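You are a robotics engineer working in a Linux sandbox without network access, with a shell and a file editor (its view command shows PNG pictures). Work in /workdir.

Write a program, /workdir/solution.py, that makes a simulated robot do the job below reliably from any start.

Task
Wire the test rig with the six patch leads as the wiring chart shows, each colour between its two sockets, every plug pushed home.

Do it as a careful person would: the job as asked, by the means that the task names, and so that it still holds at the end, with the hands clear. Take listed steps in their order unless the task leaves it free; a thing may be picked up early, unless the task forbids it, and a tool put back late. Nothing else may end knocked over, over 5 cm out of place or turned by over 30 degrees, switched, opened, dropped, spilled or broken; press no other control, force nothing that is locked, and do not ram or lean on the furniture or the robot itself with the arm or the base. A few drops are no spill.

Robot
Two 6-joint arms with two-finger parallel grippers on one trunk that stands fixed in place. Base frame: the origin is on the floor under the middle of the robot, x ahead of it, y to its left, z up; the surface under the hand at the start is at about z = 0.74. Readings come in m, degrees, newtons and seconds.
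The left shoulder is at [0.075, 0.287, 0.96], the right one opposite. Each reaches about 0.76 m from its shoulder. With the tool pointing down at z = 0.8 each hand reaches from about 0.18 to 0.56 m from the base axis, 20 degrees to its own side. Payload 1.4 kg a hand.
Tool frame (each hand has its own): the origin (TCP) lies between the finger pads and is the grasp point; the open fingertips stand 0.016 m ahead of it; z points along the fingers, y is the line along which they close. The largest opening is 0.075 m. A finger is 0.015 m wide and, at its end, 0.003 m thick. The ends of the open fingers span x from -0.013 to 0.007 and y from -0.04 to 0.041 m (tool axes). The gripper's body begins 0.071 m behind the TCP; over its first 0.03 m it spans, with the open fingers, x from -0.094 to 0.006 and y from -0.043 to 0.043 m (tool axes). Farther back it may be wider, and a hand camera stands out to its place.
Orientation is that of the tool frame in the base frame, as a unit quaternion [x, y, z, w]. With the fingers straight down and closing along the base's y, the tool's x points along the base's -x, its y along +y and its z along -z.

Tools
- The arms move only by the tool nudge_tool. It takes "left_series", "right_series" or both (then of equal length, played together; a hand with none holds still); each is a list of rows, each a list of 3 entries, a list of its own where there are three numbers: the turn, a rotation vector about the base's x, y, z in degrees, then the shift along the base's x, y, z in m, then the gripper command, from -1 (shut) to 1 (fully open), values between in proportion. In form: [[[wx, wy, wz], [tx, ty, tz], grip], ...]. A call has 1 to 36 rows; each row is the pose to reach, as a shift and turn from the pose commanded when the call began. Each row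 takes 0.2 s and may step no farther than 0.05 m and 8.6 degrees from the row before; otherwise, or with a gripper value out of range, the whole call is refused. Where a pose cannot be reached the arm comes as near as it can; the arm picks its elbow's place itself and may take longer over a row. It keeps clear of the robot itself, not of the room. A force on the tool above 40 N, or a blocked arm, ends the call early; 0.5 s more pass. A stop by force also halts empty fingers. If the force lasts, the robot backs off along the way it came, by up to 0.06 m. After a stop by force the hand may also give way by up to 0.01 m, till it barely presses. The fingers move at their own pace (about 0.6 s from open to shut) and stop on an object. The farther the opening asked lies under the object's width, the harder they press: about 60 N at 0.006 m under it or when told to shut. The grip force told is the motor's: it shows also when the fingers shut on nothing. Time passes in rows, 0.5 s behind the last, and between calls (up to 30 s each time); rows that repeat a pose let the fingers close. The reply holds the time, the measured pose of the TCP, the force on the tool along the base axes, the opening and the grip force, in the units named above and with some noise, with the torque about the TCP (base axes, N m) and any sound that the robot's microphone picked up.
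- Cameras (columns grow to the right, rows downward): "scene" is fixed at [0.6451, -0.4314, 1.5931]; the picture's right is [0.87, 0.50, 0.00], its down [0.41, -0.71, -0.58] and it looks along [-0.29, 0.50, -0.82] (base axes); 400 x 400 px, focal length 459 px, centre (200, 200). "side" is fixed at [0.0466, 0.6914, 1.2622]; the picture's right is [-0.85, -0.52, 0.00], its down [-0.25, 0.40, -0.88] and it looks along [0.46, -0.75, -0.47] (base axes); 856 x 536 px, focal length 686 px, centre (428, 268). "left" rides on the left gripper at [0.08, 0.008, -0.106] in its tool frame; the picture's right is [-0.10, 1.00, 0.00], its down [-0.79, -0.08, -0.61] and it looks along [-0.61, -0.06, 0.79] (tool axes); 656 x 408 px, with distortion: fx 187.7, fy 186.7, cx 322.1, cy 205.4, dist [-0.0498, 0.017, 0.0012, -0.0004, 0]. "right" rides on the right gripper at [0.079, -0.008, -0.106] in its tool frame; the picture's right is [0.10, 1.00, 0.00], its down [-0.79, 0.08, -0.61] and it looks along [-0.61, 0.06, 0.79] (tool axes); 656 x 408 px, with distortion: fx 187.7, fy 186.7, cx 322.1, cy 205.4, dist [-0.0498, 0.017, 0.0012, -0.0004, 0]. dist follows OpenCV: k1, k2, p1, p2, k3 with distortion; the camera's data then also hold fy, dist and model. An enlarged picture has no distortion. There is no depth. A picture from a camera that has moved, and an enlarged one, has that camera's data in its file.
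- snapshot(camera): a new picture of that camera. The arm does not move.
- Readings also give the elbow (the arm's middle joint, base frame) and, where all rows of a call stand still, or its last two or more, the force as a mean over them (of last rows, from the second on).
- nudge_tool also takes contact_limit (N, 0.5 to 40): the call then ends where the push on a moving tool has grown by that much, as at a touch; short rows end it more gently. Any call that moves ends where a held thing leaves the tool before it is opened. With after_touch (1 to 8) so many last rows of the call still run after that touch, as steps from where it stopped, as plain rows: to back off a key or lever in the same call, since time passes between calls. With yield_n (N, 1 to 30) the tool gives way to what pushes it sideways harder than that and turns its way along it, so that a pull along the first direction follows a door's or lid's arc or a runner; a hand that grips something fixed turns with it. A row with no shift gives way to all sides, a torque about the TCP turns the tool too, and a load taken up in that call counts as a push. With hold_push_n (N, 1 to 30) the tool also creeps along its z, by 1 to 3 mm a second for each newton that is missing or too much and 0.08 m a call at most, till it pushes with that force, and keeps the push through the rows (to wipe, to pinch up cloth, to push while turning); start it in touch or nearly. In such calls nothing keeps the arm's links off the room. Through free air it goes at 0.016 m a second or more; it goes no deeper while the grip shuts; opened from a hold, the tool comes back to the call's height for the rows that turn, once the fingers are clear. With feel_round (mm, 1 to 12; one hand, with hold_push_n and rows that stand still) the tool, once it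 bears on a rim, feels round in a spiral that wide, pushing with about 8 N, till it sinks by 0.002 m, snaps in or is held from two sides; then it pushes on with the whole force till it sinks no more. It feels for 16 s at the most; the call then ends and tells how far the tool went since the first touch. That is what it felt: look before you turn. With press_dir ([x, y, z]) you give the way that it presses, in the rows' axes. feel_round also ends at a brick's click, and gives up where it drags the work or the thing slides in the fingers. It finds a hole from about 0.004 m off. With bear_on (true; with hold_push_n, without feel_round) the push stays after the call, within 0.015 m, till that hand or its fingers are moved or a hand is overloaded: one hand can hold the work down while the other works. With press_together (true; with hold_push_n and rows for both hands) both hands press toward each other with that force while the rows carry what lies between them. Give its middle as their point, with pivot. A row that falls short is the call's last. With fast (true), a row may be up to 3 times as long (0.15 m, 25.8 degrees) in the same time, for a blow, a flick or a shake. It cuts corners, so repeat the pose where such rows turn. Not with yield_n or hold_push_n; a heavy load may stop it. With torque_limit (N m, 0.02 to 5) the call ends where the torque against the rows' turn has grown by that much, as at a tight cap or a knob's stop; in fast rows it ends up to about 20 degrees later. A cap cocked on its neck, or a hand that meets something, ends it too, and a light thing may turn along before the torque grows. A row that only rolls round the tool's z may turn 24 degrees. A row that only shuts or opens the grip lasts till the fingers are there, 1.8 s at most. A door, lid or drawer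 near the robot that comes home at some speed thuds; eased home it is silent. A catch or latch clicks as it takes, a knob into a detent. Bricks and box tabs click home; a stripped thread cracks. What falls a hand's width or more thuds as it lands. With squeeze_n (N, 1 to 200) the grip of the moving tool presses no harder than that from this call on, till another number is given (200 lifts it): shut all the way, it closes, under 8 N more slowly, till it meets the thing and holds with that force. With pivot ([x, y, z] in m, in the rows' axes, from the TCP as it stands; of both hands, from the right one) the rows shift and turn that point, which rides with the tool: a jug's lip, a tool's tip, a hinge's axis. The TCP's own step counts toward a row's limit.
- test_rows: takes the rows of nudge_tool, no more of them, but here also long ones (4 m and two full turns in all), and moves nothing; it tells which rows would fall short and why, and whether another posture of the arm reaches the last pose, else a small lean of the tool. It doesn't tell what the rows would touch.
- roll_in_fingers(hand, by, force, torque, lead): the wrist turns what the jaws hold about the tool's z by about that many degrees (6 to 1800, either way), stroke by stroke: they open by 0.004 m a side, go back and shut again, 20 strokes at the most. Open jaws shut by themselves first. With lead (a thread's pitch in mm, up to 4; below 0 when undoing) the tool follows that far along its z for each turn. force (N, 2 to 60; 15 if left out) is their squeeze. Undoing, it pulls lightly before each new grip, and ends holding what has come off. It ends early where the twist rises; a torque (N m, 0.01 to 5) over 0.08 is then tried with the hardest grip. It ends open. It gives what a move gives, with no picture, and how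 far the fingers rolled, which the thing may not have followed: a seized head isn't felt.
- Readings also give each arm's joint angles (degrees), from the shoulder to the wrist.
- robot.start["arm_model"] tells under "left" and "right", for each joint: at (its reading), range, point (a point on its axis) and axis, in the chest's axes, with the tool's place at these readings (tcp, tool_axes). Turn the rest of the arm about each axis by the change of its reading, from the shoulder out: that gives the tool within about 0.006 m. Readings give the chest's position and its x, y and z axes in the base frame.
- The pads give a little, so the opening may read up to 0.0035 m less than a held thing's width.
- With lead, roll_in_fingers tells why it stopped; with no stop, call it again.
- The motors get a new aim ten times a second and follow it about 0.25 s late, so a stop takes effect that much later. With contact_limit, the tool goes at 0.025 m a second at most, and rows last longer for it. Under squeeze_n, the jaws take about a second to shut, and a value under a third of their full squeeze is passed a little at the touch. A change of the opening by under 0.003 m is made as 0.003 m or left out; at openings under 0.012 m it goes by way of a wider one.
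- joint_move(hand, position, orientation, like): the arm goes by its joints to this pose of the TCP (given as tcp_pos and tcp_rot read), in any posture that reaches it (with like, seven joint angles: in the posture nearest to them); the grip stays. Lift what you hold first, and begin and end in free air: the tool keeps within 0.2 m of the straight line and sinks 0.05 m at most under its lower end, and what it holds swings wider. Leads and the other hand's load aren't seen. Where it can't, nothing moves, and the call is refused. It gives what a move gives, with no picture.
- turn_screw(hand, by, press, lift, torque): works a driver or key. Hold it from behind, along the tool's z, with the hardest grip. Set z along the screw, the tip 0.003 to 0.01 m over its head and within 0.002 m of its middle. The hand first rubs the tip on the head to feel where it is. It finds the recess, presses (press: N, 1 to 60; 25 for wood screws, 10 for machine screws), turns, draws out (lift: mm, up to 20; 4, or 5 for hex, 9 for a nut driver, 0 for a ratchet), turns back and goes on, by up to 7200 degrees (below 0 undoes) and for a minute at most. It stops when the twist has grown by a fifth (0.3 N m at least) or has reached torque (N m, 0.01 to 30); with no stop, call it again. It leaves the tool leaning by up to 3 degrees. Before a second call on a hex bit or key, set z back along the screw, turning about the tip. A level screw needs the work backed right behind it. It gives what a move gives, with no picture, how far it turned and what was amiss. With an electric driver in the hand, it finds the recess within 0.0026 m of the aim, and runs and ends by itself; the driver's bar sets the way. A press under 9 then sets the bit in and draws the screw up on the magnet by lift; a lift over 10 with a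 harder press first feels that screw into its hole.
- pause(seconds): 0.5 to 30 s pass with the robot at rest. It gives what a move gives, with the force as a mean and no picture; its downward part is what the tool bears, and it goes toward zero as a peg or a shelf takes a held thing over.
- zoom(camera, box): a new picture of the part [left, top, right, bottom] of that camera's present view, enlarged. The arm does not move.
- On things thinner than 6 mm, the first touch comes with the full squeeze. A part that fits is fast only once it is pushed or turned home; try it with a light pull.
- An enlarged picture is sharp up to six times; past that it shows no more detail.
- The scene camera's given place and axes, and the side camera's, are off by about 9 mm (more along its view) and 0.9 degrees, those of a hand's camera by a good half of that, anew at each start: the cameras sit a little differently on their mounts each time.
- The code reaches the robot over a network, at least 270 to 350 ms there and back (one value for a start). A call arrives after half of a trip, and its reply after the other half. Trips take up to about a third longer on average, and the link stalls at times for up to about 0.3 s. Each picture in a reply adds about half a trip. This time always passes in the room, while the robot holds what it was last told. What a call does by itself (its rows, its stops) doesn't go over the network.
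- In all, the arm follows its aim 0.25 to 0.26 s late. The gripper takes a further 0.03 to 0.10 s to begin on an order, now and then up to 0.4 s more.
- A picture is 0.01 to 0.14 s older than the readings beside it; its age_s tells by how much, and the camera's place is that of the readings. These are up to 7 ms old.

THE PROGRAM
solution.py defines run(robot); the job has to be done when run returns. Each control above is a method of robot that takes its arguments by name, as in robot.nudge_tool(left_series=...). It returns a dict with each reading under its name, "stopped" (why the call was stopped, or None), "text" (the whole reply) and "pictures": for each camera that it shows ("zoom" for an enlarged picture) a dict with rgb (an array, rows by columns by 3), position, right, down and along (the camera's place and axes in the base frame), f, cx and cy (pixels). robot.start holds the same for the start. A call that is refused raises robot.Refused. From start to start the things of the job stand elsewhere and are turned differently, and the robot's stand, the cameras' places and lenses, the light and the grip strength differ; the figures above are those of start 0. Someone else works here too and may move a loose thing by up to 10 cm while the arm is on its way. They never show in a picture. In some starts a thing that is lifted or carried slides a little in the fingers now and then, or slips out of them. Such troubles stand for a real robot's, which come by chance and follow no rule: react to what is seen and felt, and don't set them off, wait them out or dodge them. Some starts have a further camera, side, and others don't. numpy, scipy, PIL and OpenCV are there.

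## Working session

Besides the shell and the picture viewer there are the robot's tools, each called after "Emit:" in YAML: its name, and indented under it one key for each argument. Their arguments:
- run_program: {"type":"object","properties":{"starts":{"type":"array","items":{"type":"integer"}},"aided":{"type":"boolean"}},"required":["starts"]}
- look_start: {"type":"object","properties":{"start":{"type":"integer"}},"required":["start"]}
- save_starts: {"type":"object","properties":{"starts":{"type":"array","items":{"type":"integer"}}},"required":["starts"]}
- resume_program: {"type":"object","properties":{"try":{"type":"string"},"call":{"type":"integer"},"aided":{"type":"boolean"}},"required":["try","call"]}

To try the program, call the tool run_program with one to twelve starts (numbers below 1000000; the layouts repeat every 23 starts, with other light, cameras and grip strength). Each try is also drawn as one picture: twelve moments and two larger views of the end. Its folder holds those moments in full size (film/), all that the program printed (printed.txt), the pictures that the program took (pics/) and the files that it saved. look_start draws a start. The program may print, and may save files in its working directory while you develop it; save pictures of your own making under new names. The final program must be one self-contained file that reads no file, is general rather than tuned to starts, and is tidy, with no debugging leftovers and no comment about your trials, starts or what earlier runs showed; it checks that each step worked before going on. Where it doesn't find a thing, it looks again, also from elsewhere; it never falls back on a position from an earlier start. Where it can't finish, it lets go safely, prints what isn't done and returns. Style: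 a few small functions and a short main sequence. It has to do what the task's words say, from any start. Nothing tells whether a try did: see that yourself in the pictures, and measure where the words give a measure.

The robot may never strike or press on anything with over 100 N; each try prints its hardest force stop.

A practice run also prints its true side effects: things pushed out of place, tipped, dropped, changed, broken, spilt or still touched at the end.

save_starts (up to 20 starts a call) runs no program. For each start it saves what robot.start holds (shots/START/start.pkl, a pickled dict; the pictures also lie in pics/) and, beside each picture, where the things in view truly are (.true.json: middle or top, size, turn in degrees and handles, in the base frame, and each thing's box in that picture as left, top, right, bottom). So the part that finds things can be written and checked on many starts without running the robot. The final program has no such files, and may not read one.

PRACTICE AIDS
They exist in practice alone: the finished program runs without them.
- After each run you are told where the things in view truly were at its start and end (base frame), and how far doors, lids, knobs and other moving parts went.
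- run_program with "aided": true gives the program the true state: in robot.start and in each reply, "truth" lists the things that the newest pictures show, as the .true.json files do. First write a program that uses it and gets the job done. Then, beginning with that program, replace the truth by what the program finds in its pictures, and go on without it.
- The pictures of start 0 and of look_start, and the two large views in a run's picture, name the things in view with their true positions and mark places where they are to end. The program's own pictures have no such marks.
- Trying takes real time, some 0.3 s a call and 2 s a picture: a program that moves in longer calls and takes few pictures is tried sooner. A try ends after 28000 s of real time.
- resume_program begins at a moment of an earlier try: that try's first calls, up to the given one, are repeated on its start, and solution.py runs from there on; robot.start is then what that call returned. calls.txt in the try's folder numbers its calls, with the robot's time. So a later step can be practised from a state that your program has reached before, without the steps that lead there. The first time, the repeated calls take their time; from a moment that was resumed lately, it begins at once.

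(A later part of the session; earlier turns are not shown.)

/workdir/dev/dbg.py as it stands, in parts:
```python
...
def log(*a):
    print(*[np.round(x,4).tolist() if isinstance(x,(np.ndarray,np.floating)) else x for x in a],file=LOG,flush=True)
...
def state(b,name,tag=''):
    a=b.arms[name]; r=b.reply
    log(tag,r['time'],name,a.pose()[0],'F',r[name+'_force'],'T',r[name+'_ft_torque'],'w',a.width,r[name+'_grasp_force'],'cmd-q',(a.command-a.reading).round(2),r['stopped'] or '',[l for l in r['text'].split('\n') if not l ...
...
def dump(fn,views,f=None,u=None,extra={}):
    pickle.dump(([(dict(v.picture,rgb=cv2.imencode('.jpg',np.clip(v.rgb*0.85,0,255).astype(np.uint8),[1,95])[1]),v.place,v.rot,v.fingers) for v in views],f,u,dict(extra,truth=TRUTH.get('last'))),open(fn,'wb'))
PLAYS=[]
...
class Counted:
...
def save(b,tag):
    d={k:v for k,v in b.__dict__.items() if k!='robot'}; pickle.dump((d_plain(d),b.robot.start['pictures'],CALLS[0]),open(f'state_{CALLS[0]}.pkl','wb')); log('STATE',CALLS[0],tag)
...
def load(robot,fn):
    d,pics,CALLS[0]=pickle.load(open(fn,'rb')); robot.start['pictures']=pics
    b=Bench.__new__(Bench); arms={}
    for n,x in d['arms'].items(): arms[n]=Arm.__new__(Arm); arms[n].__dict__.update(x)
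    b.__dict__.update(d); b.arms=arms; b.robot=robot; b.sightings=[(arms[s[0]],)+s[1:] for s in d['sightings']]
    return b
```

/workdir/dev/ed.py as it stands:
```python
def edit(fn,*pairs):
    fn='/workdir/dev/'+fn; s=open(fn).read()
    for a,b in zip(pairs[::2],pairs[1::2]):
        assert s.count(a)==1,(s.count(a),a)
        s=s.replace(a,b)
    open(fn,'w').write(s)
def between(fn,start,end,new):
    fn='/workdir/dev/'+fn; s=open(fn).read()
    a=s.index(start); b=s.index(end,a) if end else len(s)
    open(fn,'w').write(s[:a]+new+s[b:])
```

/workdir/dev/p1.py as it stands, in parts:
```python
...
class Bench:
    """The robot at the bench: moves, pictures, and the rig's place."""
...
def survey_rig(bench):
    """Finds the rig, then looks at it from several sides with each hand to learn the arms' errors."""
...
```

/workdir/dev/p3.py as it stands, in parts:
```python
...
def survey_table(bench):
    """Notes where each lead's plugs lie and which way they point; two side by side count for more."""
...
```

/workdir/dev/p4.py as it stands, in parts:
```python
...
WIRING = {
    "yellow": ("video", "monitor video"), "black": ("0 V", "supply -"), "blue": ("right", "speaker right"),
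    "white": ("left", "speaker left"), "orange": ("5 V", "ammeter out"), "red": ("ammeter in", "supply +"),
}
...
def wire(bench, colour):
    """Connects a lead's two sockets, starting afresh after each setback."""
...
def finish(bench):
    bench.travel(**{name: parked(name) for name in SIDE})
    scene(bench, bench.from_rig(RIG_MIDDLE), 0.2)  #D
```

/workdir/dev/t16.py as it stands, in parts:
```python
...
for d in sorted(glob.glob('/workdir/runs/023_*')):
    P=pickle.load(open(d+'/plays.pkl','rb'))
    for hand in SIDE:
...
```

```bash
cd /workdir && cat dev/p3.py dev/p4.py
```

```text
# ---------------------------------------------------------------- finding loose plugs and picking them up

# A lying plug's axis passes through this point of the tool, so far behind the body's front.
PAD, REAR_GRIP = np.array([0.001, 0.0, 0.0105]), 0.0245
HOVER = 0.06 * Z


class Setback(Exception):
    """A step did not work."""


class NoPlug(Setback):
    """No loose plug lies where a hand can take it."""


def require(condition, otherwise):
    if not condition:
        raise Setback(otherwise)


def slant(way):
    """How many degrees a direction in the tool's axes points from the fingers toward the camera's side."""
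    return np.degrees(np.arctan2(way[..., 0], way[..., 2]))


def look_round(bench, name, spot):
    """A wide picture of the table round a spot, from the named hand if the spot is on its side."""
    name = name if spot[1] * SIDE[name] > -0.1 else OTHER[name]
    yaw, lean = choices(range(120, 241, 15), range(-30, 16, 5))
    places, rots = looking_at(spot, leaning(yaw, lean), 0.32)
    best = np.argmin(bench.strain(name, places, rots, gap=0.08) + abs(lean - 10) / 200 + abs(yaw - 180) / 1000)
    bench.bring(name, (places[best], rots[best]))
    return bench.look(name, spot, 0.16)


def loose_plugs(bench, view, colour, spot, half):
    """What looks like a plug of this colour round the spot and is not one that stands in a socket."""
    standing = [view.at_level(bench.socket(socket) + 0.015 * Z, spot[2]) for socket, each in bench.wired.items()
                if each == colour]
    return [(match, middle, way) for match, middle, way in lying_plugs(view, colour, spot, half)
            if all(distance(middle, each) > 0.02 for each in standing) and bench.to_rig(middle)[0] < CHART_FOOT + 0.05]


def table_spots(bench):
    return [bench.on_table((x, bench.rig[1] / 2 + y)) for y in (0.0, -0.26, 0.28) for x in (0.3, 0.52)]


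def survey_table(bench):
    """Notes where each lead's plugs lie and which way they point; two side by side count for more."""
    best = {}
    for spot in table_spots(bench):
        view = look_round(bench, "left" if spot[1] > 0 else "right", spot)
        for colour in COLOURS:
            plugs = loose_plugs(bench, view, colour, spot, 0.2)[:4]
            for match, middle, way in plugs:
                score = match + sum(each - 0.6 for each, other, other_way in plugs
                                    if each > 0.6 and 0 < distance(middle, other) < 0.05 and abs(way @ other_way) > 0.8)
                if score > best.get(colour, 0):
                    best[colour], bench.lying[colour] = score, (middle, way)
    log({c: (round(best[c], 2), m[:2].round(3).tolist()) for c, (m, w) in bench.lying.items()})  #D


def best_grasp(bench, name, front, way):
    """The strain and the pose of the best hold on a plug's rear that leaves its front free."""
    about, lean = choices((0, 180), range(-35, 16, 5))
    rots = leaning(np.degrees(np.arctan2(way[1], way[0])) + about, lean)
    places, slants = front - REAR_GRIP * way - rots @ PAD, slant(way @ rots)
    cost = (bench.strain(name, places, rots, gap=0.008) + bench.strain(name, places + HOVER, rots) + abs(lean) / 400
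            + np.maximum(slants - 95, 0) / 20 + np.maximum(-62 - slants, 0) / 20)
    return cost.min(), (places[cost.argmin()], rots[cost.argmin()])


def locate(bench, views, colour, near):
    """A loose plug's front and direction from two close views, or None; it may lie raised or tilted."""
    fronts, ways, doubt = [], [], []
    rise, tilt, slide, flip = (each[:, None] for each in choices(np.arange(-4, 56, 2) / 1000, range(-20, 71, 10),
                                                                 np.arange(-6, 7, 2) / 1000, (1, -1)))
    for view in views:
        for _, middle, way in loose_plugs(bench, view, colour, near, 0.07)[:2]:
            ways.append(turn(tilt * flip * unit(np.cross(way, middle - view.place))) @ way * flip)
            fronts.append(view.at_level(middle, middle[2] + rise) + (BODY_LENGTH / 2 + slide) * ways[-1])
            doubt.append((abs(rise) * 2 + abs(tilt) / 500 + 3 * distance(middle, near))[:, 0])
    if not fronts:
        return None

    def on_the_table(front, way):
        return 0.7 * np.arcsinh([(front[2] - near[2]) / 0.001, way[2] / 0.05])

    front, way, match, end = fit_plug(views, colour, *map(np.concatenate, (fronts, ways, doubt)), on_the_table)
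    log('  located', front, way, 'up', front[2] - near[2], match, end)  #D
    return (front, way) if match > 0.62 and end > 0.3 else None


def look_closely(bench, name, colour, middle, way):
    """Looks from two sides at what seemed a plug; tells its front and direction, or None if it is none."""
    bench.arms[name].opening = OPEN
    place, rot = best_grasp(bench, name, middle + BODY_LENGTH / 2 * way, way)[1]
    asides, views = place + HOVER + np.outer((0.07, -0.07), rot[:, 1]), []
    for viewpoint in (asides[bench.strain(name, asides, np.array([rot, rot]), 30, 0.06).argmin()], place + HOVER):
        bench.bring(name, (viewpoint, rot))
        views.append(bench.look(name, middle, 0.055))
    return locate(bench, views, colour, middle)


def pick(bench, name, front, way):
    """Picks a lying plug up by its rear."""
    arm = bench.arms[name]
    place, rot = best_grasp(bench, name, front, way)[1]
    if np.linalg.norm(turn_between(arm.pose()[1], rot)) > 20 or distance(arm.pose()[0], place + HOVER) > 0.025:
        bench.travel(**{name: (place + HOVER, rot)})
    error = bench.settle(name, (place + 0.014 * Z, rot), 0.002)
    require(error < 0.005, "the hand does not get to the plug")
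    bench.move(name, (place, rot), 0.005)
    bench.grip(name, SHUT)
    log('  shut', bench.reply['time'], name, slant(way @ rot), error, (arm.pose()[0] - place) * 1000, arm.width)  #D
    place, rot = arm.pose()
    arm.plug = (front - place) @ rot * [1, 0, 1], unit(way @ rot * [1, 0, 1])
    if not arm.holds():
        bench.grip(name, OPEN)
    bench.shift(name, HOVER)
    require(arm.holds(), "the fingers missed the plug")


def fetch(bench, name, colour, spots):
    """Looks round these spots for a loose plug and picks it up, with the named hand if it reaches; tells the hand."""
    tried = []
    for spot in spots:
        options = []
        for match, middle, way in loose_plugs(bench, look_round(bench, name, spot), colour, spot, 0.2)[:5]:
            costs = {hand: best_grasp(bench, hand, middle + BODY_LENGTH / 2 * way, way)[0] for hand in SIDE}
            hand = min(SIDE, key=lambda hand: costs[hand] + 0.6 * (hand != name))
            log('  option', match, middle[:2], way[:2], hand, costs[hand])  #D
            if match > 0.6 and costs[hand] < 1:
                options.append((costs[hand] + 0.3 * (hand != name) - 3 * match + distance(middle, spots[0])
                                + 2 * abs(bench.to_rig(middle)[1] - RIG_MIDDLE[1]), hand, middle, way))
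        for _, hand, middle, way in sorted(options, key=lambda option: option[0])[:2]:
            if all(distance(middle, each) > 0.012 for each in tried):
                tried.append(middle)
                plug = look_closely(bench, hand, colour, middle, way)
                if plug and best_grasp(bench, hand, *plug)[0] < 1:
                    bench.lying[colour] = bench.on_table(plug[0]), plug[1]
                    pick(bench, hand, *plug)
                    return hand
    raise NoPlug("no loose plug lies within reach")


# ---------------------------------------------------------------- laying leads out

# The hand's way from where a hanging lead's free plug touches down, along the front of the rig.
PAYING_OUT = np.array([(0.0, 0.0, 0.0), (0.0, 0.12, -0.07), (0.0, 0.2, -0.2)])


def forward_hands():
    """Many tool axes with the fingers pointing ahead and more or less down."""
    yaw, pitch, roll = (each[:, None] for each in choices(range(-40, 41, 10), range(105, 161, 9), range(-170, 181, 10)))
    return turn(yaw * Z) @ turn(pitch * Y) @ turn(roll * Z)


def before_rig(bench, y):
    """A spot on the strip of table between the robot and the rig."""
    return bench.on_table((max(bench.rig[0] - 0.135, 0.26), y))


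def crowding(bench, colour, spot):
    """0 for a spot well away from the other loose leads, and 1 for one on them."""
    gaps = [distance(spot, middle - behind * way) for other, (middle, way) in bench.lying.items() if other != colour
            for behind in (-0.02, 0.0, 0.04, 0.08, 0.12, 0.16)]
    return max(0, 1 - min(gaps, default=1) / 0.07)


def hanging(bench, name, spot, offsets):
    """The cost, and the hand's poses, that hang the held lead over this spot and go on by these offsets."""
    arm, rots = bench.arms[name], forward_hands()
    rears = rots @ -arm.plug[1]
    places = spot + 0.36 * Z - 0.065 * rears - rots @ (arm.plug[0] - REAR_GRIP * arm.plug[1]) + offsets[:, None]
    cost = ((np.maximum(1 - arm.margin(places, rots + 0 * places[..., None]) / 12, 0) ** 2).sum(axis=0)
            + 0.3 * abs(rears[:, 0]) + 0.15 * (1 + rears[:, 1] * np.sign(offsets[-1, 1]))
            + 0.05 * np.linalg.norm(rots - arm.pose()[1], axis=(1, 2)))
    return cost.min(), [(place, rots[cost.argmin()]) for place in places[:, cost.argmin()]]


def lay_out(bench, name, colour, options):
    """Lifts the held lead till it hangs free, sets its other plug down before the rig, and pays the cable out.

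    Each option is a cost, the y at which that plug is to land and the side toward which the hand goes on."""
    arm, plans = bench.arms[name], []
    for cost, y, side in options:
        strain, poses = hanging(bench, name, before_rig(bench, y), PAYING_OUT * [1, side, 1])
        plans.append((cost + strain + 0.5 * crowding(bench, colour, before_rig(bench, y)), y, side, poses))
    cost, y, side, poses = min(plans, key=lambda plan: plan[0])
    log('  lay out', name, cost, y, side, poses[0][0], poses[0][1] @ arm.plug[1])  #D
    strain, lifted = hanging(bench, name, before_rig(bench, arm.pose()[0][1]), PAYING_OUT[:1])
    if strain < 0.8 and distance(lifted[0][0], poses[0][0]) > 0.1:
        bench.bring(name, lifted[0])
    bench.bring(name, poses[0])
    for pose in poses[1:]:
        bench.move(name, pose, 0.025)
    scene(bench, before_rig(bench, y), 0.25)  #D
    bench.lying[colour] = before_rig(bench, y), -side * Y
    require(arm.holds(), "the plug slipped out")


def lay_down(bench, name, colour, taker, near):
    """Lays the held plug on the table before the rig, near this y, where the taker can pick it up."""
    arm, options = bench.arms[name], []
    front, way = arm.plug
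    lean = np.clip(np.sign(slant(way)) * 90 - slant(way), -35, 15)
    for y, yaw in itertools.product(near + np.arange(-0.12, 0.121, 0.03), range(75, 286, 15)):
        spot, rot = before_rig(bench, y), leaning(yaw, lean)
        lowest = min((rot @ point)[2] for point in (front + PIN_LENGTH * way + 0.004 * Z @ rot, front, PAD))
        place = spot - rot @ (front - 0.015 * way) * [1, 1, 0] - (lowest - 0.002) * Z
        lying = unit(rot @ way * [1, 1, 0])
        cost = (bench.strain(name, place, rot, gap=0.015) + bench.strain(name, place + HOVER, rot) + 3 * abs(y - near)
                + best_grasp(bench, taker, spot + 0.015 * lying, lying)[0] + 0.5 * crowding(bench, colour, spot)
                + 0.1 * np.linalg.norm(rot - arm.pose()[1]) + 0.3 * abs(lying[0]))
        options.append((cost, (spot, lying), place, rot))
    _, bench.lying[colour], place, rot = min(options, key=lambda option: option[0])
    log('  lay down', name, _, *bench.lying[colour])  #D
    bench.bring(name, (place + HOVER, rot))
    bench.move(name, (place, rot), 0.015)
    bench.grip(name, OPEN)
    bench.shift(name, HOVER)


# ---------------------------------------------------------------- turning a plug in the fingers

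def end_on(degrees):
    """The hold for plugging in, with this slant: the body's front and the pin's direction in the tool's axes."""
    way = turn(np.multiply.outer(degrees, Y)) @ Z
    return np.array([0.001, 0.0, 0.016]) + 0.013 * way, way


def measure_held(arm, colour, views, twists):
    """Finds from views, given in the tool's axes, how the plug lies in the fingers; tells whether it was seen."""
    front, way = arm.plug
    grip, across = front - 0.02 * way, np.cross(Y, way)
    twist, slide, shift = choices(twists, range(-10, 11), range(-5, 6))
    ways = turn(np.outer(twist, Y)) @ way
    fronts = grip + (0.02 + slide[:, None] / 1000) * ways + np.outer(shift / 1000, across)

    def as_expected(found, found_way):
        moved = 1000 * (found - 0.02 * found_way - grip)
        return [150 * found[1], 30 * found_way[1], np.arcsinh(moved @ across), 0.3 * np.arcsinh(moved @ way),
                np.arcsinh(20 * found_way @ across)]

    doubt = abs(twist) / 150 + abs(slide) / 100 + abs(shift) / 40
    *plug, match, end = fit_plug(views, colour, fronts, ways, doubt, as_expected)
    log('  held', (plug[0] - front) * 1000, 'slant', round(slant(way), 1), round(slant(plug[1]), 1), 'y', plug[1][1], match, end)  #D
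    if end > 0.3:
        arm.plug = plug
    return end > 0.3


def look_at_held(bench, name, camera):
    """A picture of the plug in the named hand, in that hand's axes."""
    arm = bench.arms[name]
    return bench.look(camera, carried(arm.plug[0], *arm.pose())[0], 0.04).relative(*arm.pose())


def vise(pose, plug, side):
    """The helping hand's pose that grips, from this side, the front of a plug held by a hand at this pose."""
    front, way = plug
    rot = axes(-way, unit(side * (Y - way * way[..., 1:2])))
    return pose[0] + (pose[1] @ (front - rot @ [-0.002, 0.0, 0.011])[..., None])[..., 0], pose[1] @ rot


def backed(pose, length):
    return pose[0] - length * pose[1][..., 2], pose[1]


def meeting(bench, name, hold, near):
    """A pose for the holding hand at which the other can take the plug and turn it, and the side it comes from."""
    arm, helper, rots = bench.arms[name], bench.arms[OTHER[name]], forward_hands()
    spots = np.column_stack(choices(np.arange(0.28, 0.47, 0.03), np.arange(-0.2, 0.21, 0.04), (0.87, 0.9)))
    best = (np.inf,)
    for spot in sorted(spots, key=lambda spot: distance(spot, near)):
        if 4 * distance(spot, near) > best[0]:
            break
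        for side in (1, -1):
            pose = spot + 0 * rots[:, 0], rots
            grips = [vise(pose, plug, side) for plug in (arm.plug, hold)]
            margin = np.min([arm.margin(*pose)] + [helper.margin(*backed(grip, back)) for grip in grips for back in (0, 0.05)], axis=0)
            keep = np.argsort(-margin)[:80]
            gap = np.min([bench.clearance(places[keep], turns[keep]) for places, turns in [pose] + grips], axis=0)
            cost = (np.maximum(1 - margin[keep] / 15, 0) ** 2 + np.maximum(1 - gap / 0.07, 0) ** 2) * 3 + 4 * distance(spot, near)
            best = min(best, (cost.min(), (spot, rots[keep[cost.argmin()]]), side), key=lambda option: option[0])
    log('  meeting', best[0], near, best[1][0], best[1][1][:, 2], best[2])  #D
    return best[1:]


def rolling(pose, start, hold, side, count):
    """The helping hand's poses that turn a plug about its rear from one hold to another."""
    parts = np.arange(1, count + 1)[:, None] / count
    ways = turn(parts * (slant(hold[1]) - slant(start[1])) * Y) @ start[1]
    rears = (1 - parts) * (start[0] - 0.025 * start[1]) + parts * (hold[0] - 0.025 * hold[1])
    return vise(pose, (rears + (0.025 + 0.006 * np.sin(np.pi * parts)) * ways, ways), side)


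def regrip(bench, name, colour, hold, near):
    """The other hand holds the plug by its front and turns it, so that this hand can take it end-on."""
    arm, helper = bench.arms[name], bench.arms[OTHER[name]]
    pose, side = meeting(bench, name, hold, near)
    helper.opening = OPEN
    bench.bring(name, pose)
    bench.travel(**{helper.name: backed(vise(pose, arm.plug, side), 0.05)})
    require(arm.holds(), "the plug slipped out")
    views = [look_at_held(bench, name, camera) for camera in SIDE]
    require(measure_held(arm, colour, views, range(-32, 33, 4)), "the plug is not seen in the fingers")
    error = bench.settle(helper.name, vise(arm.pose(), arm.plug, side))
    require(error < 0.005, "the helping hand does not get to the plug")
    helper.plug = (carried(arm.plug[0], *arm.pose())[0] - helper.pose()[0]) @ helper.pose()[1] * [1, 0, 1], -X
    bench.grip(helper.name, SHUT)
    log('  vise', bench.reply['time'], error, helper.plug[0], helper.width); scene(bench, pose[0], 0.3)  #D
    require(helper.holds(), "the helping hand missed the plug")
    bench.grip(name, 0.028)
    bench.follow({helper.name: functools.partial(rolling, arm.pose(), arm.plug, hold, side)}, 10)
    rot = vise(arm.pose(), hold, side)[1]
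    error = bench.settle(helper.name, (carried(hold[0], *arm.pose())[0] - rot @ helper.plug[0], rot))
    arm.plug = (carried(helper.plug[0], *helper.pose())[0] - arm.pose()[0]) @ arm.pose()[1] * [1, 0, 1], hold[1]
    bench.grip(name, SHUT)
    log('  regrip', bench.reply['time'], error, (arm.plug[0] - hold[0]) * 1000, arm.width)  #D
    require(arm.holds(), "the plug was missed in changing the grip")
    bench.grip(helper.name, OPEN)
    bench.move(helper.name, backed(helper.pose(), 0.05))


# ---------------------------------------------------------------- plugging in

FIRST_PUSH, PUSHES = 11, (22, 27, 32, 37, 43)
SEARCHED = grid(np.zeros(3), 0.005, 0.005, 0.0005).reshape(-1, 3)


def stance(bench, name, socket):
    """The cost, the plug's slant and the hand's heading for plugging into this socket with this hand."""
    hole = bench.socket(socket)
    degrees, yaw = choices(range(20, 46, 5), range(110, 251, 10))
    rots = leaning(yaw, -degrees)
    places = hole - (rots @ end_on(degrees)[0][..., None])[..., 0]
    facing = np.degrees(np.arctan2(*(hole - arm_base(name))[1::-1])) + 180
    cost = (bench.strain(name, places, rots, gap=0.006) + 2 * bench.strain(name, places + 0.08 * Z, rots, 14)
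            + (degrees - 20) / 60 + abs(yaw - facing) / 300 + abs(yaw - 180 - bench.rig[3]) / 600)
    return cost.min(), degrees[cost.argmin()], yaw[cost.argmin()]


def upright(arm, yaw, tips):
    """The tool's poses that have the held plug upright with its pin's tip at these points."""
    front, way = arm.plug
    rot = leaning(yaw, -slant(way)) @ turn(np.degrees(way[1]) * np.cross(Y, way))
    return tips - rot @ (front + PIN_LENGTH * way), rot + 0 * tips[..., None]


def pin_tip(arm):
    """Where the held plug's tip is, allowing for what the gears give under a push."""
    place, rot = arm.pose_at(arm.reading - GEAR_GIVE * (arm.command - arm.reading) / MOTOR_GIVE)
    return place + rot @ (arm.plug[0] + PIN_LENGTH * arm.plug[1])


def push(bench, name, yaw, tip, force):
    """Presses the held plug down so that it bears with this force once its tip has got to this point."""
    arm = bench.arms[name]
    joints = arm.joints_for(*upright(arm, yaw, tip))
    command = joints + levers(name, joints, tip, -force * Z) * (MOTOR_GIVE + GEAR_GIVE)
    rows = int(abs(command - arm.command).max() / 1.2) + 3
    bench.play({name: list(np.linspace(arm.command, command, rows)[1:]) + [command] * 2})
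    log('  push', bench.reply['time'], force, (pin_tip(arm) - tip) @ turn(yaw * Z) * 1000, bench.reply[name + '_force'], arm.width)  #D
    return pin_tip(arm)


def sight_socket(bench, view, socket):
    """Where a socket is as this view shows it, going by its own ring or a clearer one near it."""
    hole = bench.socket(socket)
    best, shift = 0.72, 0 * Z
    for place in map(bench.socket, SOCKETS.keys() - bench.wired.keys()):
        if distance(place, hole) < 0.07:
            ring, match = ring_middle(view, place)
            if match - 2 * distance(place, hole) > best:
                best, shift = match - 2 * distance(place, hole), ring - place
    log('  ring', shift * 1000, best)  #D
    return hole + shift


def next_aim(misses):
    """Where beside its seen place the hole most likely is, after the pin missed it at these offsets."""
    chance = (1 + (np.linalg.norm(SEARCHED, axis=1) / 0.002) ** 2) ** -3
    for miss in misses:
        chance *= 1 - 0.9 * np.exp(-(distance(SEARCHED, miss) / 0.0015) ** 2)
    return SEARCHED[chance.argmax()]


def enter(bench, name, colour, socket, yaw):
    """Sets the held plug's pin into the socket and tells where the hole is.

    The pin comes in along the camera's line of sight, so that a misjudged distance does not matter."""
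    arm, hole, misses, drift = bench.arms[name], bench.socket(socket), [], 0 * Z
    bench.bring(name, upright(arm, yaw, hole + HOVER))
    views = [look_at_held(bench, name, name)]
    sight = hole - carried(arm.mount[0], *upright(arm, yaw, hole))[0]
    sight /= -sight[2]
    for attempt in range(12):
        require(arm.holds(), "the plug slipped out")
        if attempt % 4 == 0:
            bench.move(name, upright(arm, yaw, hole - 0.008 * sight + 0.008 * Z), 0.012)
            view = bench.look(name, hole + 0.005 * Z, 0.05)
            measure_held(arm, colour, views + [view.relative(*arm.pose())], (0,))
            hole, views = sight_socket(bench, view, socket), []
        aim = hole + next_aim(misses) - drift
        bench.move(name, upright(arm, yaw, aim - 0.008 * sight), 0.004)
        bench.play({name: arm.commands(*upright(arm, yaw, aim + np.outer(np.linspace(-0.0065, 0.003, 7), sight)))})
        tip = carried(arm.plug[0] + PIN_LENGTH * arm.plug[1], *arm.pose())[0]
        landed = tip + (tip[2] - hole[2]) * sight
        log('  down', attempt, (aim + drift - hole) @ turn(yaw * Z) * 1000, (landed - hole) @ turn(yaw * Z) * 1000, (tip[2] - hole[2]) * 1000)  #D
        tip = push(bench, name, yaw, np.r_[(tip + aim)[:2] / 2, hole[2] - 0.006], FIRST_PUSH)
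        if tip[2] < hole[2] - 0.004:
            log('  in', attempt, (tip - hole) @ turn(yaw * Z) * 1000)  #D
            return np.r_[tip[:2], hole[2]]
        misses.append(landed - hole)
        drift += 0.6 * np.clip(landed - aim - drift, -0.003, 0.003)
    raise Setback("the pin did not find the socket")


def gap_under(bench, name, colour, socket):
    """How far the body of the plug in this socket stands above the box, or None if no plug is seen there."""
    view, hole, gaps = bench.look(name, bench.socket(socket) + 0.008 * Z, 0.05), bench.socket(socket), np.arange(-2, 14) / 1000

    def on_axis(front, way):
        return np.r_[3000 * (front - hole)[:2], 100 * way[:2]]

    front, _, match, end = fit_plug([view], colour, hole + np.outer(gaps, Z), np.outer(0 * gaps - 1, Z), 10 * abs(gaps), on_axis)
    log('  gap', (front - hole) * 1000, match, end)  #D
    return front[2] - hole[2] if end > 0.3 else None


def plug_in(bench, name, colour, socket, yaw):
    """Sets the held plug into the socket, pushes it till it snaps home, and lets go of it."""
    heard = len(bench.sounds)
    hole = enter(bench, name, colour, socket, yaw)
    for force in PUSHES:
        if bench.sounds[heard:][-1:] != ["snap"]:
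            push(bench, name, yaw, hole - 0.015 * Z, force)
    push(bench, name, yaw, hole - 0.0135 * Z, 2)
    require(bench.sounds[heard:][-1:] == ["snap"], "the plug does not snap home")
    bench.grip(name, OPEN)
    bench.wired[socket] = colour
    gap_under(bench, name, colour, socket)
    bench.shift(name, 0.08 * Z, 0.02)


def unplug(bench, name, socket):
    """Takes a standing plug end-on and pulls it out; tells the hand's heading."""
    arm, tip = bench.arms[name], bench.socket(socket) - PIN_LENGTH * Z
    del bench.wired[socket]
    _, degrees, yaw = stance(bench, name, socket)
    arm.plug, arm.opening = end_on(degrees), OPEN
    bench.bring(name, upright(arm, yaw, tip + 0.08 * Z))
    bench.settle(name, upright(arm, yaw, tip + 0.03 * Z))
    bench.settle(name, upright(arm, yaw, tip))
    bench.grip(name, SHUT)
    for force in PUSHES:
        if push(bench, name, yaw, tip + 0.004 * Z, 10 - force)[2] > tip[2] + 0.012:
            break
    bench.move(name, upright(arm, yaw, tip + 0.08 * Z))
    require(arm.holds(), "the plug was not pulled out")
    return yaw


# ---------------------------------------------------------------- the job

WIRING = {
    "yellow": ("video", "monitor video"), "black": ("0 V", "supply -"), "blue": ("right", "speaker right"),
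    "white": ("left", "speaker left"), "orange": ("5 V", "ammeter out"), "red": ("ammeter in", "supply +"),
}


def hand_for(bench, colour):
    """The hand that best reaches both of a lead's sockets; the side on which the lead lies breaks a tie."""
    side = bench.lying.get(colour, (Y,))[0][1]
    return min(SIDE, key=lambda name: max(stance(bench, name, socket)[0] for socket in WIRING[colour]) - 0.3 * side * SIDE[name])


def lay_out_for(bench, name, colour):
    """Lays the held lead out so that its free plug can be picked up once the held one is plugged in."""
    y = bench.socket(WIRING[colour][0])[1]
    lay_out(bench, name, colour, [
        (best_grasp(bench, name, before_rig(bench, y - side * away), -side * Y)[0] + 2 * abs(away - 0.14), y - side * away, side)
        for side in (1, -1) for away in (0.06, 0.1, 0.14, 0.18)])


def take(bench, name, colour):
    """Gets a loose plug of this lead into the named hand, by way of the other one if need be."""
    anchors = [bench.socket(socket) for socket, each in bench.wired.items() if each == colour]
    last = bench.lying.get(colour, table_spots(bench)[:1])[0]
    spots = [before_rig(bench, anchors[0][1] + y) for y in (-0.13, 0.13)] if anchors else table_spots(bench)
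    hand = fetch(bench, name, colour, [last] + sorted(spots, key=lambda spot: distance(spot, last)))
    if hand != name:
        if not anchors:
            lay_out(bench, hand, colour, [(2 * abs(y - 0.13), -y * SIDE[name], SIDE[name]) for y in (0.1, 0.13, 0.16, 0.2)])
        lay_down(bench, hand, colour, name, anchors[0][1] if anchors else bench.arms[hand].pose()[0][1])
        require(fetch(bench, name, colour, [bench.lying[colour][0]]) == name, "the plug is out of reach")


def connect(bench, name, colour, socket):
    """Puts a loose plug of this colour into the socket."""
    _, degrees, yaw = stance(bench, name, socket)
    log('==', bench.reply['time'], colour, socket, name, _, degrees, yaw, bench.socket(socket))  #D
    take(bench, name, colour)
    if colour not in bench.wired.values():
        lay_out_for(bench, name, colour)
    regrip(bench, name, colour, end_on(degrees), bench.socket(WIRING[colour][0]) * [1, 1, 0] + [-0.15, 0, 0.88])
    plug_in(bench, name, colour, socket, yaw)
    scene(bench, bench.socket(socket) - 0.06 * X, 0.25); save(bench, socket)  #D


def lay_again(bench, name, colour):
    """Pulls a lead's one seated plug out, lays the lead out anew, and puts that plug back."""
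    socket = next(socket for socket, each in bench.wired.items() if each == colour)
    log('== again', bench.reply['time'], colour, socket)  #D
    yaw = unplug(bench, name, socket)
    lay_out_for(bench, name, colour)
    plug_in(bench, name, colour, socket, yaw)


def let_go(bench, taker, colour):
    """After a setback: frees the hands, laying down what one of them holds."""
    holders = sorted((name for name, arm in bench.arms.items() if arm.holds()), key=lambda name: name != taker)[:1]
    for name, arm in bench.arms.items():
        if name not in holders:
            bench.grip(name, OPEN)
            bench.move(name, backed(arm.pose(), 0.04))
    for name in holders:
        bench.shift(name, 0.04 * Z, 0.01)
        lay_down(bench, name, colour, taker, bench.socket(WIRING[colour][0])[1])


def wire(bench, colour):
    """Connects a lead's two sockets, starting afresh after each setback."""
    name, stuck = hand_for(bench, colour), False
    for _ in range(6):
        try:
            if stuck and colour in bench.wired.values():
                lay_again(bench, name, colour)
            for socket in WIRING[colour]:
                if socket not in bench.wired:
                    connect(bench, name, colour, socket)
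            bench.lying.pop(colour, None)
            return
        except Setback as setback:
            print(f"{colour} lead: {setback}")
            log('SETBACK', bench.reply['time'], setback); scene(bench, bench.from_rig(-0.08 * X), 0.3)  #D
            stuck = isinstance(setback, NoPlug)
            let_go(bench, name, colour)


def finish(bench):
    bench.travel(**{name: parked(name) for name in SIDE})
    scene(bench, bench.from_rig(RIG_MIDDLE), 0.2)  #D
```

```bash
cd /workdir && cat > /tmp/e.py <<'E'
import sys; sys.path.insert(0,'/workdir/dev')
from ed import *
E
cat > dev/r.sh <<'EOF'
#!/bin/bash
# r.sh state.pkl|- [colours] : build a dev solution that resumes from a state (or '-' for a fresh start)
cd /workdir; S=$1; shift
cat > /tmp/m.py <<EOT


def run(robot):
    import traceback
    robot=Counted(robot); np.set_printoptions(suppress=True,precision=3,linewidth=200,legacy='1.25')
    try:
        if '$S'=='-':
            b=Bench(robot); log('calib',survey_rig(b),b.rig); survey_table(b); save(b,'surveyed')
        else: b=load(robot,'/workdir/runs/$S')
        for colour in '$*'.split() or WIRING:
            if any(s not in b.wired for s in WIRING[colour]): wire(b,colour)
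        finish(b); log('END',b.reply['time'],len(b.wired),b.sounds.count('snap'),b.sounds.count('pop'))
    except Exception as e:
        log(traceback.format_exc()); print('CRASH',repr(e)[:100])
    pickle.dump(PLAYS,open('plays.pkl','wb'))
EOT
dev/mk.sh dev/p1.py dev/p2.py dev/p3.py dev/p4.py dev/dbg.py /tmp/m.py
EOF
dev/r.sh - yellow black; nproc
```

```text
2
```

Emit:
run_program:
  starts: [0,24,28,35,38,39]
  aided: true

```text
start 0: the program ran to its end; ended at 496 s after 223 calls; force stops 0; side effects: none; picture: runs/024_start0/film.png
truly, at the start (base frame, m): red patch lead middle [0.254, -0.335, 0.742]; red plug middle [0.354, -0.288, 0.746], turned 124.0 degrees; red plug middle [0.335, -0.259, 0.746], turned 124.0 degrees; orange patch lead middle [0.279, 0.238, 0.742]; orange plug middle [0.39, 0.243, 0.746], turned 101.0 degrees; orange plug middle [0.383, 0.276, 0.746], turned 101.0 degrees; black patch lead middle [0.371, -0.047, 0.744]; black plug middle [0.353, 0.063, 0.746], turned -157.0 degrees; black plug middle [0.322, 0.049, 0.746], turned -157.0 degrees; yellow patch lead middle [0.298, -0.048, 0.742]; yellow plug middle [0.319, -0.157, 0.746], turned 20.0 degrees; yellow plug middle [0.351, -0.145, 0.746], turned 20.0 degrees; white patch lead middle [0.397, 0.208, 0.742]; white plug middle [0.501, 0.18, 0.746], turned 78.0 degrees; white plug middle [0.508, 0.214, 0.746], turned 78.0 degrees; blue patch lead middle [0.347, -0.213, 0.742]
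truly, at the end (base frame, m): red patch lead middle [0.254, -0.335, 0.742]; red plug middle [0.354, -0.288, 0.746], turned 124.0 degrees; red plug middle [0.335, -0.259, 0.746], turned 124.0 degrees; orange patch lead middle [0.279, 0.238, 0.742]; orange plug middle [0.39, 0.243, 0.746], turned 101.0 degrees; orange plug middle [0.383, 0.276, 0.746], turned 101.0 degrees; black patch lead middle [0.469, 0.02, 0.803]; black plug middle [0.512, 0.082, 0.783], turned 167.0 degrees; black plug middle [0.448, -0.021, 0.783], turned -98.0 degrees; yellow patch lead middle [0.485, 0.001, 0.8]; yellow plug middle [0.512, -0.004, 0.783], turned 97.0 degrees; yellow plug middle [0.448, -0.06, 0.783], turned -37.0 degrees; white patch lead middle [0.397, 0.208, 0.742]; white plug middle [0.501, 0.18, 0.746], turned 78.0 degrees; white plug middle [0.508, 0.214, 0.746], turned 78.0 degrees; blue patch lead middle [0.347, -0.213, 0.742]

start 24: the program ran to its end; ended at 839 s after 427 calls; force stops 0; side effects: none; picture: runs/024_start24/film.png
truly, at the start (base frame, m): red patch lead middle [0.48, -0.157, 0.742]; red plug middle [0.589, -0.165, 0.746], turned 91.0 degrees; red plug middle [0.588, -0.131, 0.746], turned 91.0 degrees; orange patch lead middle [0.534, 0.357, 0.742]; orange plug middle [0.644, 0.344, 0.746], turned 92.0 degrees; orange plug middle [0.642, 0.378, 0.746], turned 92.0 degrees; black patch lead middle [0.413, 0.111, 0.742]; black plug middle [0.399, 0.221, 0.746], turned -164.0 degrees; black plug middle [0.366, 0.212, 0.746], turned -164.0 degrees; yellow patch lead middle [0.363, 0.05, 0.742]; yellow plug middle [0.33, -0.056, 0.746], turned -9.0 degrees; yellow plug middle [0.363, -0.061, 0.746], turned -9.0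 degrees; white patch lead middle [0.415, 0.306, 0.742]; white plug middle [0.525, 0.292, 0.746], turned 92.0 degrees; white plug middle [0.524, 0.326, 0.746], turned 92.0 degrees; blue patch lead middle [0.334, -0.092, 0.742]
truly, at the end (base frame, m): red patch lead middle [0.48, -0.157, 0.742]; red plug middle [0.589, -0.165, 0.746], turned 91.0 degrees; red plug middle [0.588, -0.131, 0.746], turned 91.0 degrees; orange patch lead middle [0.534, 0.357, 0.742]; orange plug middle [0.644, 0.344, 0.746], turned 92.0 degrees; orange plug middle [0.642, 0.378, 0.746], turned 92.0 degrees; black patch lead middle [0.498, 0.037, 0.797]; black plug middle [0.416, 0.131, 0.749], turned 77.0 degrees; black plug middle [0.498, 0.079, 0.783], turned -88.0 degrees; yellow patch lead middle [0.571, 0.042, 0.811]; yellow plug middle [0.498, 0.04, 0.783], turned 83.0 degrees; yellow plug middle [0.562, 0.096, 0.783], turned -45.0 degrees; white patch lead middle [0.415, 0.306, 0.742]; white plug middle [0.525, 0.292, 0.746], turned 92.0 degrees; white plug middle [0.524, 0.326, 0.746], turned 92.0 degrees; blue patch lead middle [0.334, -0.092, 0.742]
black lead: no loose plug lies within reach
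black lead: no loose plug lies within reach
black lead: no loose plug lies within reach
black lead: no loose plug lies within reach
black lead: no loose plug lies within reach
black lead: no loose plug lies within reach

start 28: the program ran to its end; ended at 513 s after 240 calls; force stops 0; side effects: none; picture: runs/024_start28/film.png
truly, at the start (base frame, m): red patch lead middle [0.442, -0.323, 0.742]; red plug middle [0.546, -0.359, 0.746], turned 80.0 degrees; red plug middle [0.552, -0.325, 0.746], turned 80.0 degrees; orange patch lead middle [0.515, 0.232, 0.742]; orange plug middle [0.618, 0.192, 0.746], turned 78.0 degrees; orange plug middle [0.625, 0.225, 0.746], turned 78.0 degrees; black patch lead middle [0.413, -0.158, 0.742]; black plug middle [0.394, -0.048, 0.746], turned -160.0 degrees; black plug middle [0.362, -0.06, 0.746], turned -160.0 degrees; yellow patch lead middle [0.324, -0.095, 0.742]; yellow plug middle [0.296, -0.202, 0.746], turned -6.0 degrees; yellow plug middle [0.329, -0.205, 0.746], turned -6.0 degrees; white patch lead middle [0.411, 0.204, 0.742]; white plug middle [0.504, 0.144, 0.746], turned 66.0 degrees; white plug middle [0.518, 0.175, 0.746], turned 66.0 degrees; blue patch lead middle [0.313, -0.257, 0.742]
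truly, at the end (base frame, m): red patch lead middle [0.442, -0.323, 0.742]; red plug middle [0.546, -0.359, 0.746], turned 80.0 degrees; red plug middle [0.552, -0.325, 0.746], turned 80.0 degrees; orange patch lead middle [0.515, 0.232, 0.742]; orange plug middle [0.618, 0.192, 0.746], turned 78.0 degrees; orange plug middle [0.625, 0.225, 0.746], turned 78.0 degrees; black patch lead middle [0.571, -0.044, 0.813]; black plug middle [0.562, 0.032, 0.783], turned 174.0 degrees; black plug middle [0.498, -0.071, 0.783], turned -108.0 degrees; yellow patch lead middle [0.574, -0.084, 0.794]; yellow plug middle [0.562, -0.054, 0.783], turned -121.0 degrees; yellow plug middle [0.498, -0.11, 0.783], turned -47.0 degrees; white patch lead middle [0.411, 0.204, 0.742]; white plug middle [0.504, 0.144, 0.746], turned 66.0 degrees; white plug middle [0.518, 0.175, 0.746], turned 66.0 degrees; blue patch lead middle [0.313, -0.257, 0.742]

start 35: the program ran to its end; ended at 514 s after 258 calls; force stops 0; side effects: none; picture: runs/024_start35/film.png
truly, at the start (base frame, m): red patch lead middle [0.371, -0.367, 0.742]; red plug middle [0.48, -0.35, 0.746], turned 108.0 degrees; red plug middle [0.47, -0.318, 0.746], turned 108.0 degrees; orange patch lead middle [0.448, 0.224, 0.742]; orange plug middle [0.538, 0.159, 0.746], turned 63.0 degrees; orange plug middle [0.553, 0.189, 0.746], turned 63.0 degrees; black patch lead middle [0.268, -0.043, 0.742]; black plug middle [0.298, 0.058, 0.746], turned 162.0 degrees; black plug middle [0.266, 0.069, 0.746], turned 162.0 degrees; yellow patch lead middle [0.217, -0.02, 0.742]; yellow plug middle [0.213, -0.131, 0.746], turned 7.0 degrees; yellow plug middle [0.246, -0.127, 0.746], turned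 7.0 degrees; white patch lead middle [0.338, 0.115, 0.742]; white plug middle [0.443, 0.15, 0.746], turned 117.0 degrees; white plug middle [0.428, 0.18, 0.746], turned 117.0 degrees; blue patch lead middle [0.307, -0.236, 0.742]
truly, at the end (base frame, m): red patch lead middle [0.371, -0.367, 0.742]; red plug middle [0.48, -0.35, 0.746], turned 108.0 degrees; red plug middle [0.47, -0.318, 0.746], turned 108.0 degrees; orange patch lead middle [0.448, 0.224, 0.742]; orange plug middle [0.538, 0.159, 0.746], turned 63.0 degrees; orange plug middle [0.553, 0.189, 0.746], turned 63.0 degrees; black patch lead middle [0.474, -0.045, 0.835]; black plug middle [0.398, -0.071, 0.784], turned -96.0 degrees; black plug middle [0.462, 0.032, 0.783], turned -68.0 degrees; yellow patch lead middle [0.424, -0.052, 0.799]; yellow plug middle [0.462, -0.054, 0.783], turned -15.0 degrees; yellow plug middle [0.398, -0.11, 0.783], turned -35.0 degrees; white patch lead middle [0.338, 0.115, 0.742]; white plug middle [0.443, 0.15, 0.746], turned 117.0 degrees; white plug middle [0.428, 0.18, 0.746], turned 117.0 degrees; blue patch lead middle [0.307, -0.236, 0.742]
yellow lead: the hand does not get to the plug
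yellow lead: the hand does not get to the plug

start 38: the program ran to its end; ended at 504 s after 239 calls; force stops 0; side effects: none; picture: runs/024_start38/film.png
truly, at the start (base frame, m): red patch lead middle [0.412, -0.252, 0.742]; red plug middle [0.522, -0.244, 0.746], turned 103.0 degrees; red plug middle [0.514, -0.211, 0.746], turned 103.0 degrees; orange patch lead middle [0.388, 0.3, 0.742]; orange plug middle [0.497, 0.282, 0.746], turned 89.0 degrees; orange plug middle [0.498, 0.316, 0.746], turned 89.0 degrees; black patch lead middle [0.258, -0.027, 0.742]; black plug middle [0.309, 0.067, 0.746], turned 151.0 degrees; black plug middle [0.279, 0.083, 0.746], turned 151.0 degrees; yellow patch lead middle [0.206, 0.009, 0.742]; yellow plug middle [0.185, -0.1, 0.746], turned -2.0 degrees; yellow plug middle [0.219, -0.101, 0.746], turned -2.0 degrees; white patch lead middle [0.302, 0.256, 0.742]; white plug middle [0.412, 0.241, 0.746], turned 91.0 degrees; white plug middle [0.411, 0.27, 0.746], turned 89.0 degrees; blue patch lead middle [0.255, -0.182, 0.742]
truly, at the end (base frame, m): red patch lead middle [0.412, -0.252, 0.742]; red plug middle [0.522, -0.244, 0.746], turned 103.0 degrees; red plug middle [0.514, -0.211, 0.746], turned 103.0 degrees; orange patch lead middle [0.388, 0.3, 0.742]; orange plug middle [0.497, 0.282, 0.746], turned 89.0 degrees; orange plug middle [0.498, 0.316, 0.746], turned 89.0 degrees; black patch lead middle [0.476, 0.063, 0.809]; black plug middle [0.398, 0.029, 0.783], turned -97.0 degrees; black plug middle [0.462, 0.132, 0.783], turned -44.0 degrees; yellow patch lead middle [0.481, 0.014, 0.805]; yellow plug middle [0.462, 0.046, 0.783], turned -51.0 degrees; yellow plug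 middle [0.398, -0.01, 0.783], turned -26.0 degrees; white patch lead middle [0.302, 0.256, 0.742]; white plug middle [0.412, 0.241, 0.746], turned 91.0 degrees; white plug middle [0.411, 0.27, 0.746], turned 89.0 degrees; blue patch lead middle [0.255, -0.182, 0.742]
yellow lead: the fingers missed the plug

start 39: the program ran to its end; ended at 862 s after 436 calls; force stops 7, the hardest at 49 N; side effects: none; picture: runs/024_start39/film.png
truly, at the start (base frame, m): red patch lead middle [0.479, -0.187, 0.742]; red plug middle [0.586, -0.212, 0.746], turned 86.0 degrees; red plug middle [0.589, -0.178, 0.746], turned 86.0 degrees; orange patch lead middle [0.318, 0.425, 0.742]; orange plug middle [0.4, 0.349, 0.746], turned 56.0 degrees; orange plug middle [0.419, 0.377, 0.746], turned 56.0 degrees; black patch lead middle [0.418, 0.129, 0.744]; black plug middle [0.416, 0.239, 0.746], turned -166.0 degrees; black plug middle [0.383, 0.231, 0.746], turned -166.0 degrees; yellow patch lead middle [0.378, 0.053, 0.742]; yellow plug middle [0.3, -0.026, 0.746], turned -36.0 degrees; yellow plug middle [0.328, -0.046, 0.746], turned -36.0 degrees; white patch lead middle [0.423, 0.333, 0.742]; white plug middle [0.521, 0.316, 0.746], turned 70.0 degrees; white plug middle [0.533, 0.348, 0.746], turned 70.0 degrees; blue patch lead middle [0.286, -0.107, 0.742]
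truly, at the end (base frame, m): red patch lead middle [0.479, -0.187, 0.742]; red plug middle [0.586, -0.212, 0.746], turned 86.0 degrees; red plug middle [0.589, -0.178, 0.746], turned 86.0 degrees; orange patch lead middle [0.318, 0.425, 0.742]; orange plug middle [0.4, 0.349, 0.746], turned 56.0 degrees; orange plug middle [0.419, 0.377, 0.746], turned 56.0 degrees; black patch lead middle [0.519, 0.124, 0.805]; black plug middle [0.562, 0.182, 0.783], turned 148.0 degrees; black plug middle [0.498, 0.079, 0.783], turned -88.0 degrees; yellow patch lead middle [0.459, 0.028, 0.793]; yellow plug middle [0.372, 0.04, 0.746], turned -56.0 degrees; yellow plug middle [0.562, 0.096, 0.786], turned -89.0 degrees; white patch lead middle [0.423, 0.333, 0.742]; white plug middle [0.521, 0.316, 0.746], turned 70.0 degrees; white plug middle [0.533, 0.348, 0.746], turned 70.0 degrees; blue patch lead middle [0.286, -0.107, 0.742]
yellow lead: the plug does not snap home
yellow lead: no loose plug lies within reach
yellow lead: no loose plug lies within reach
yellow lead: the plug does not snap home
yellow lead: no loose plug lies within reach
yellow lead: the plug does not snap home
```

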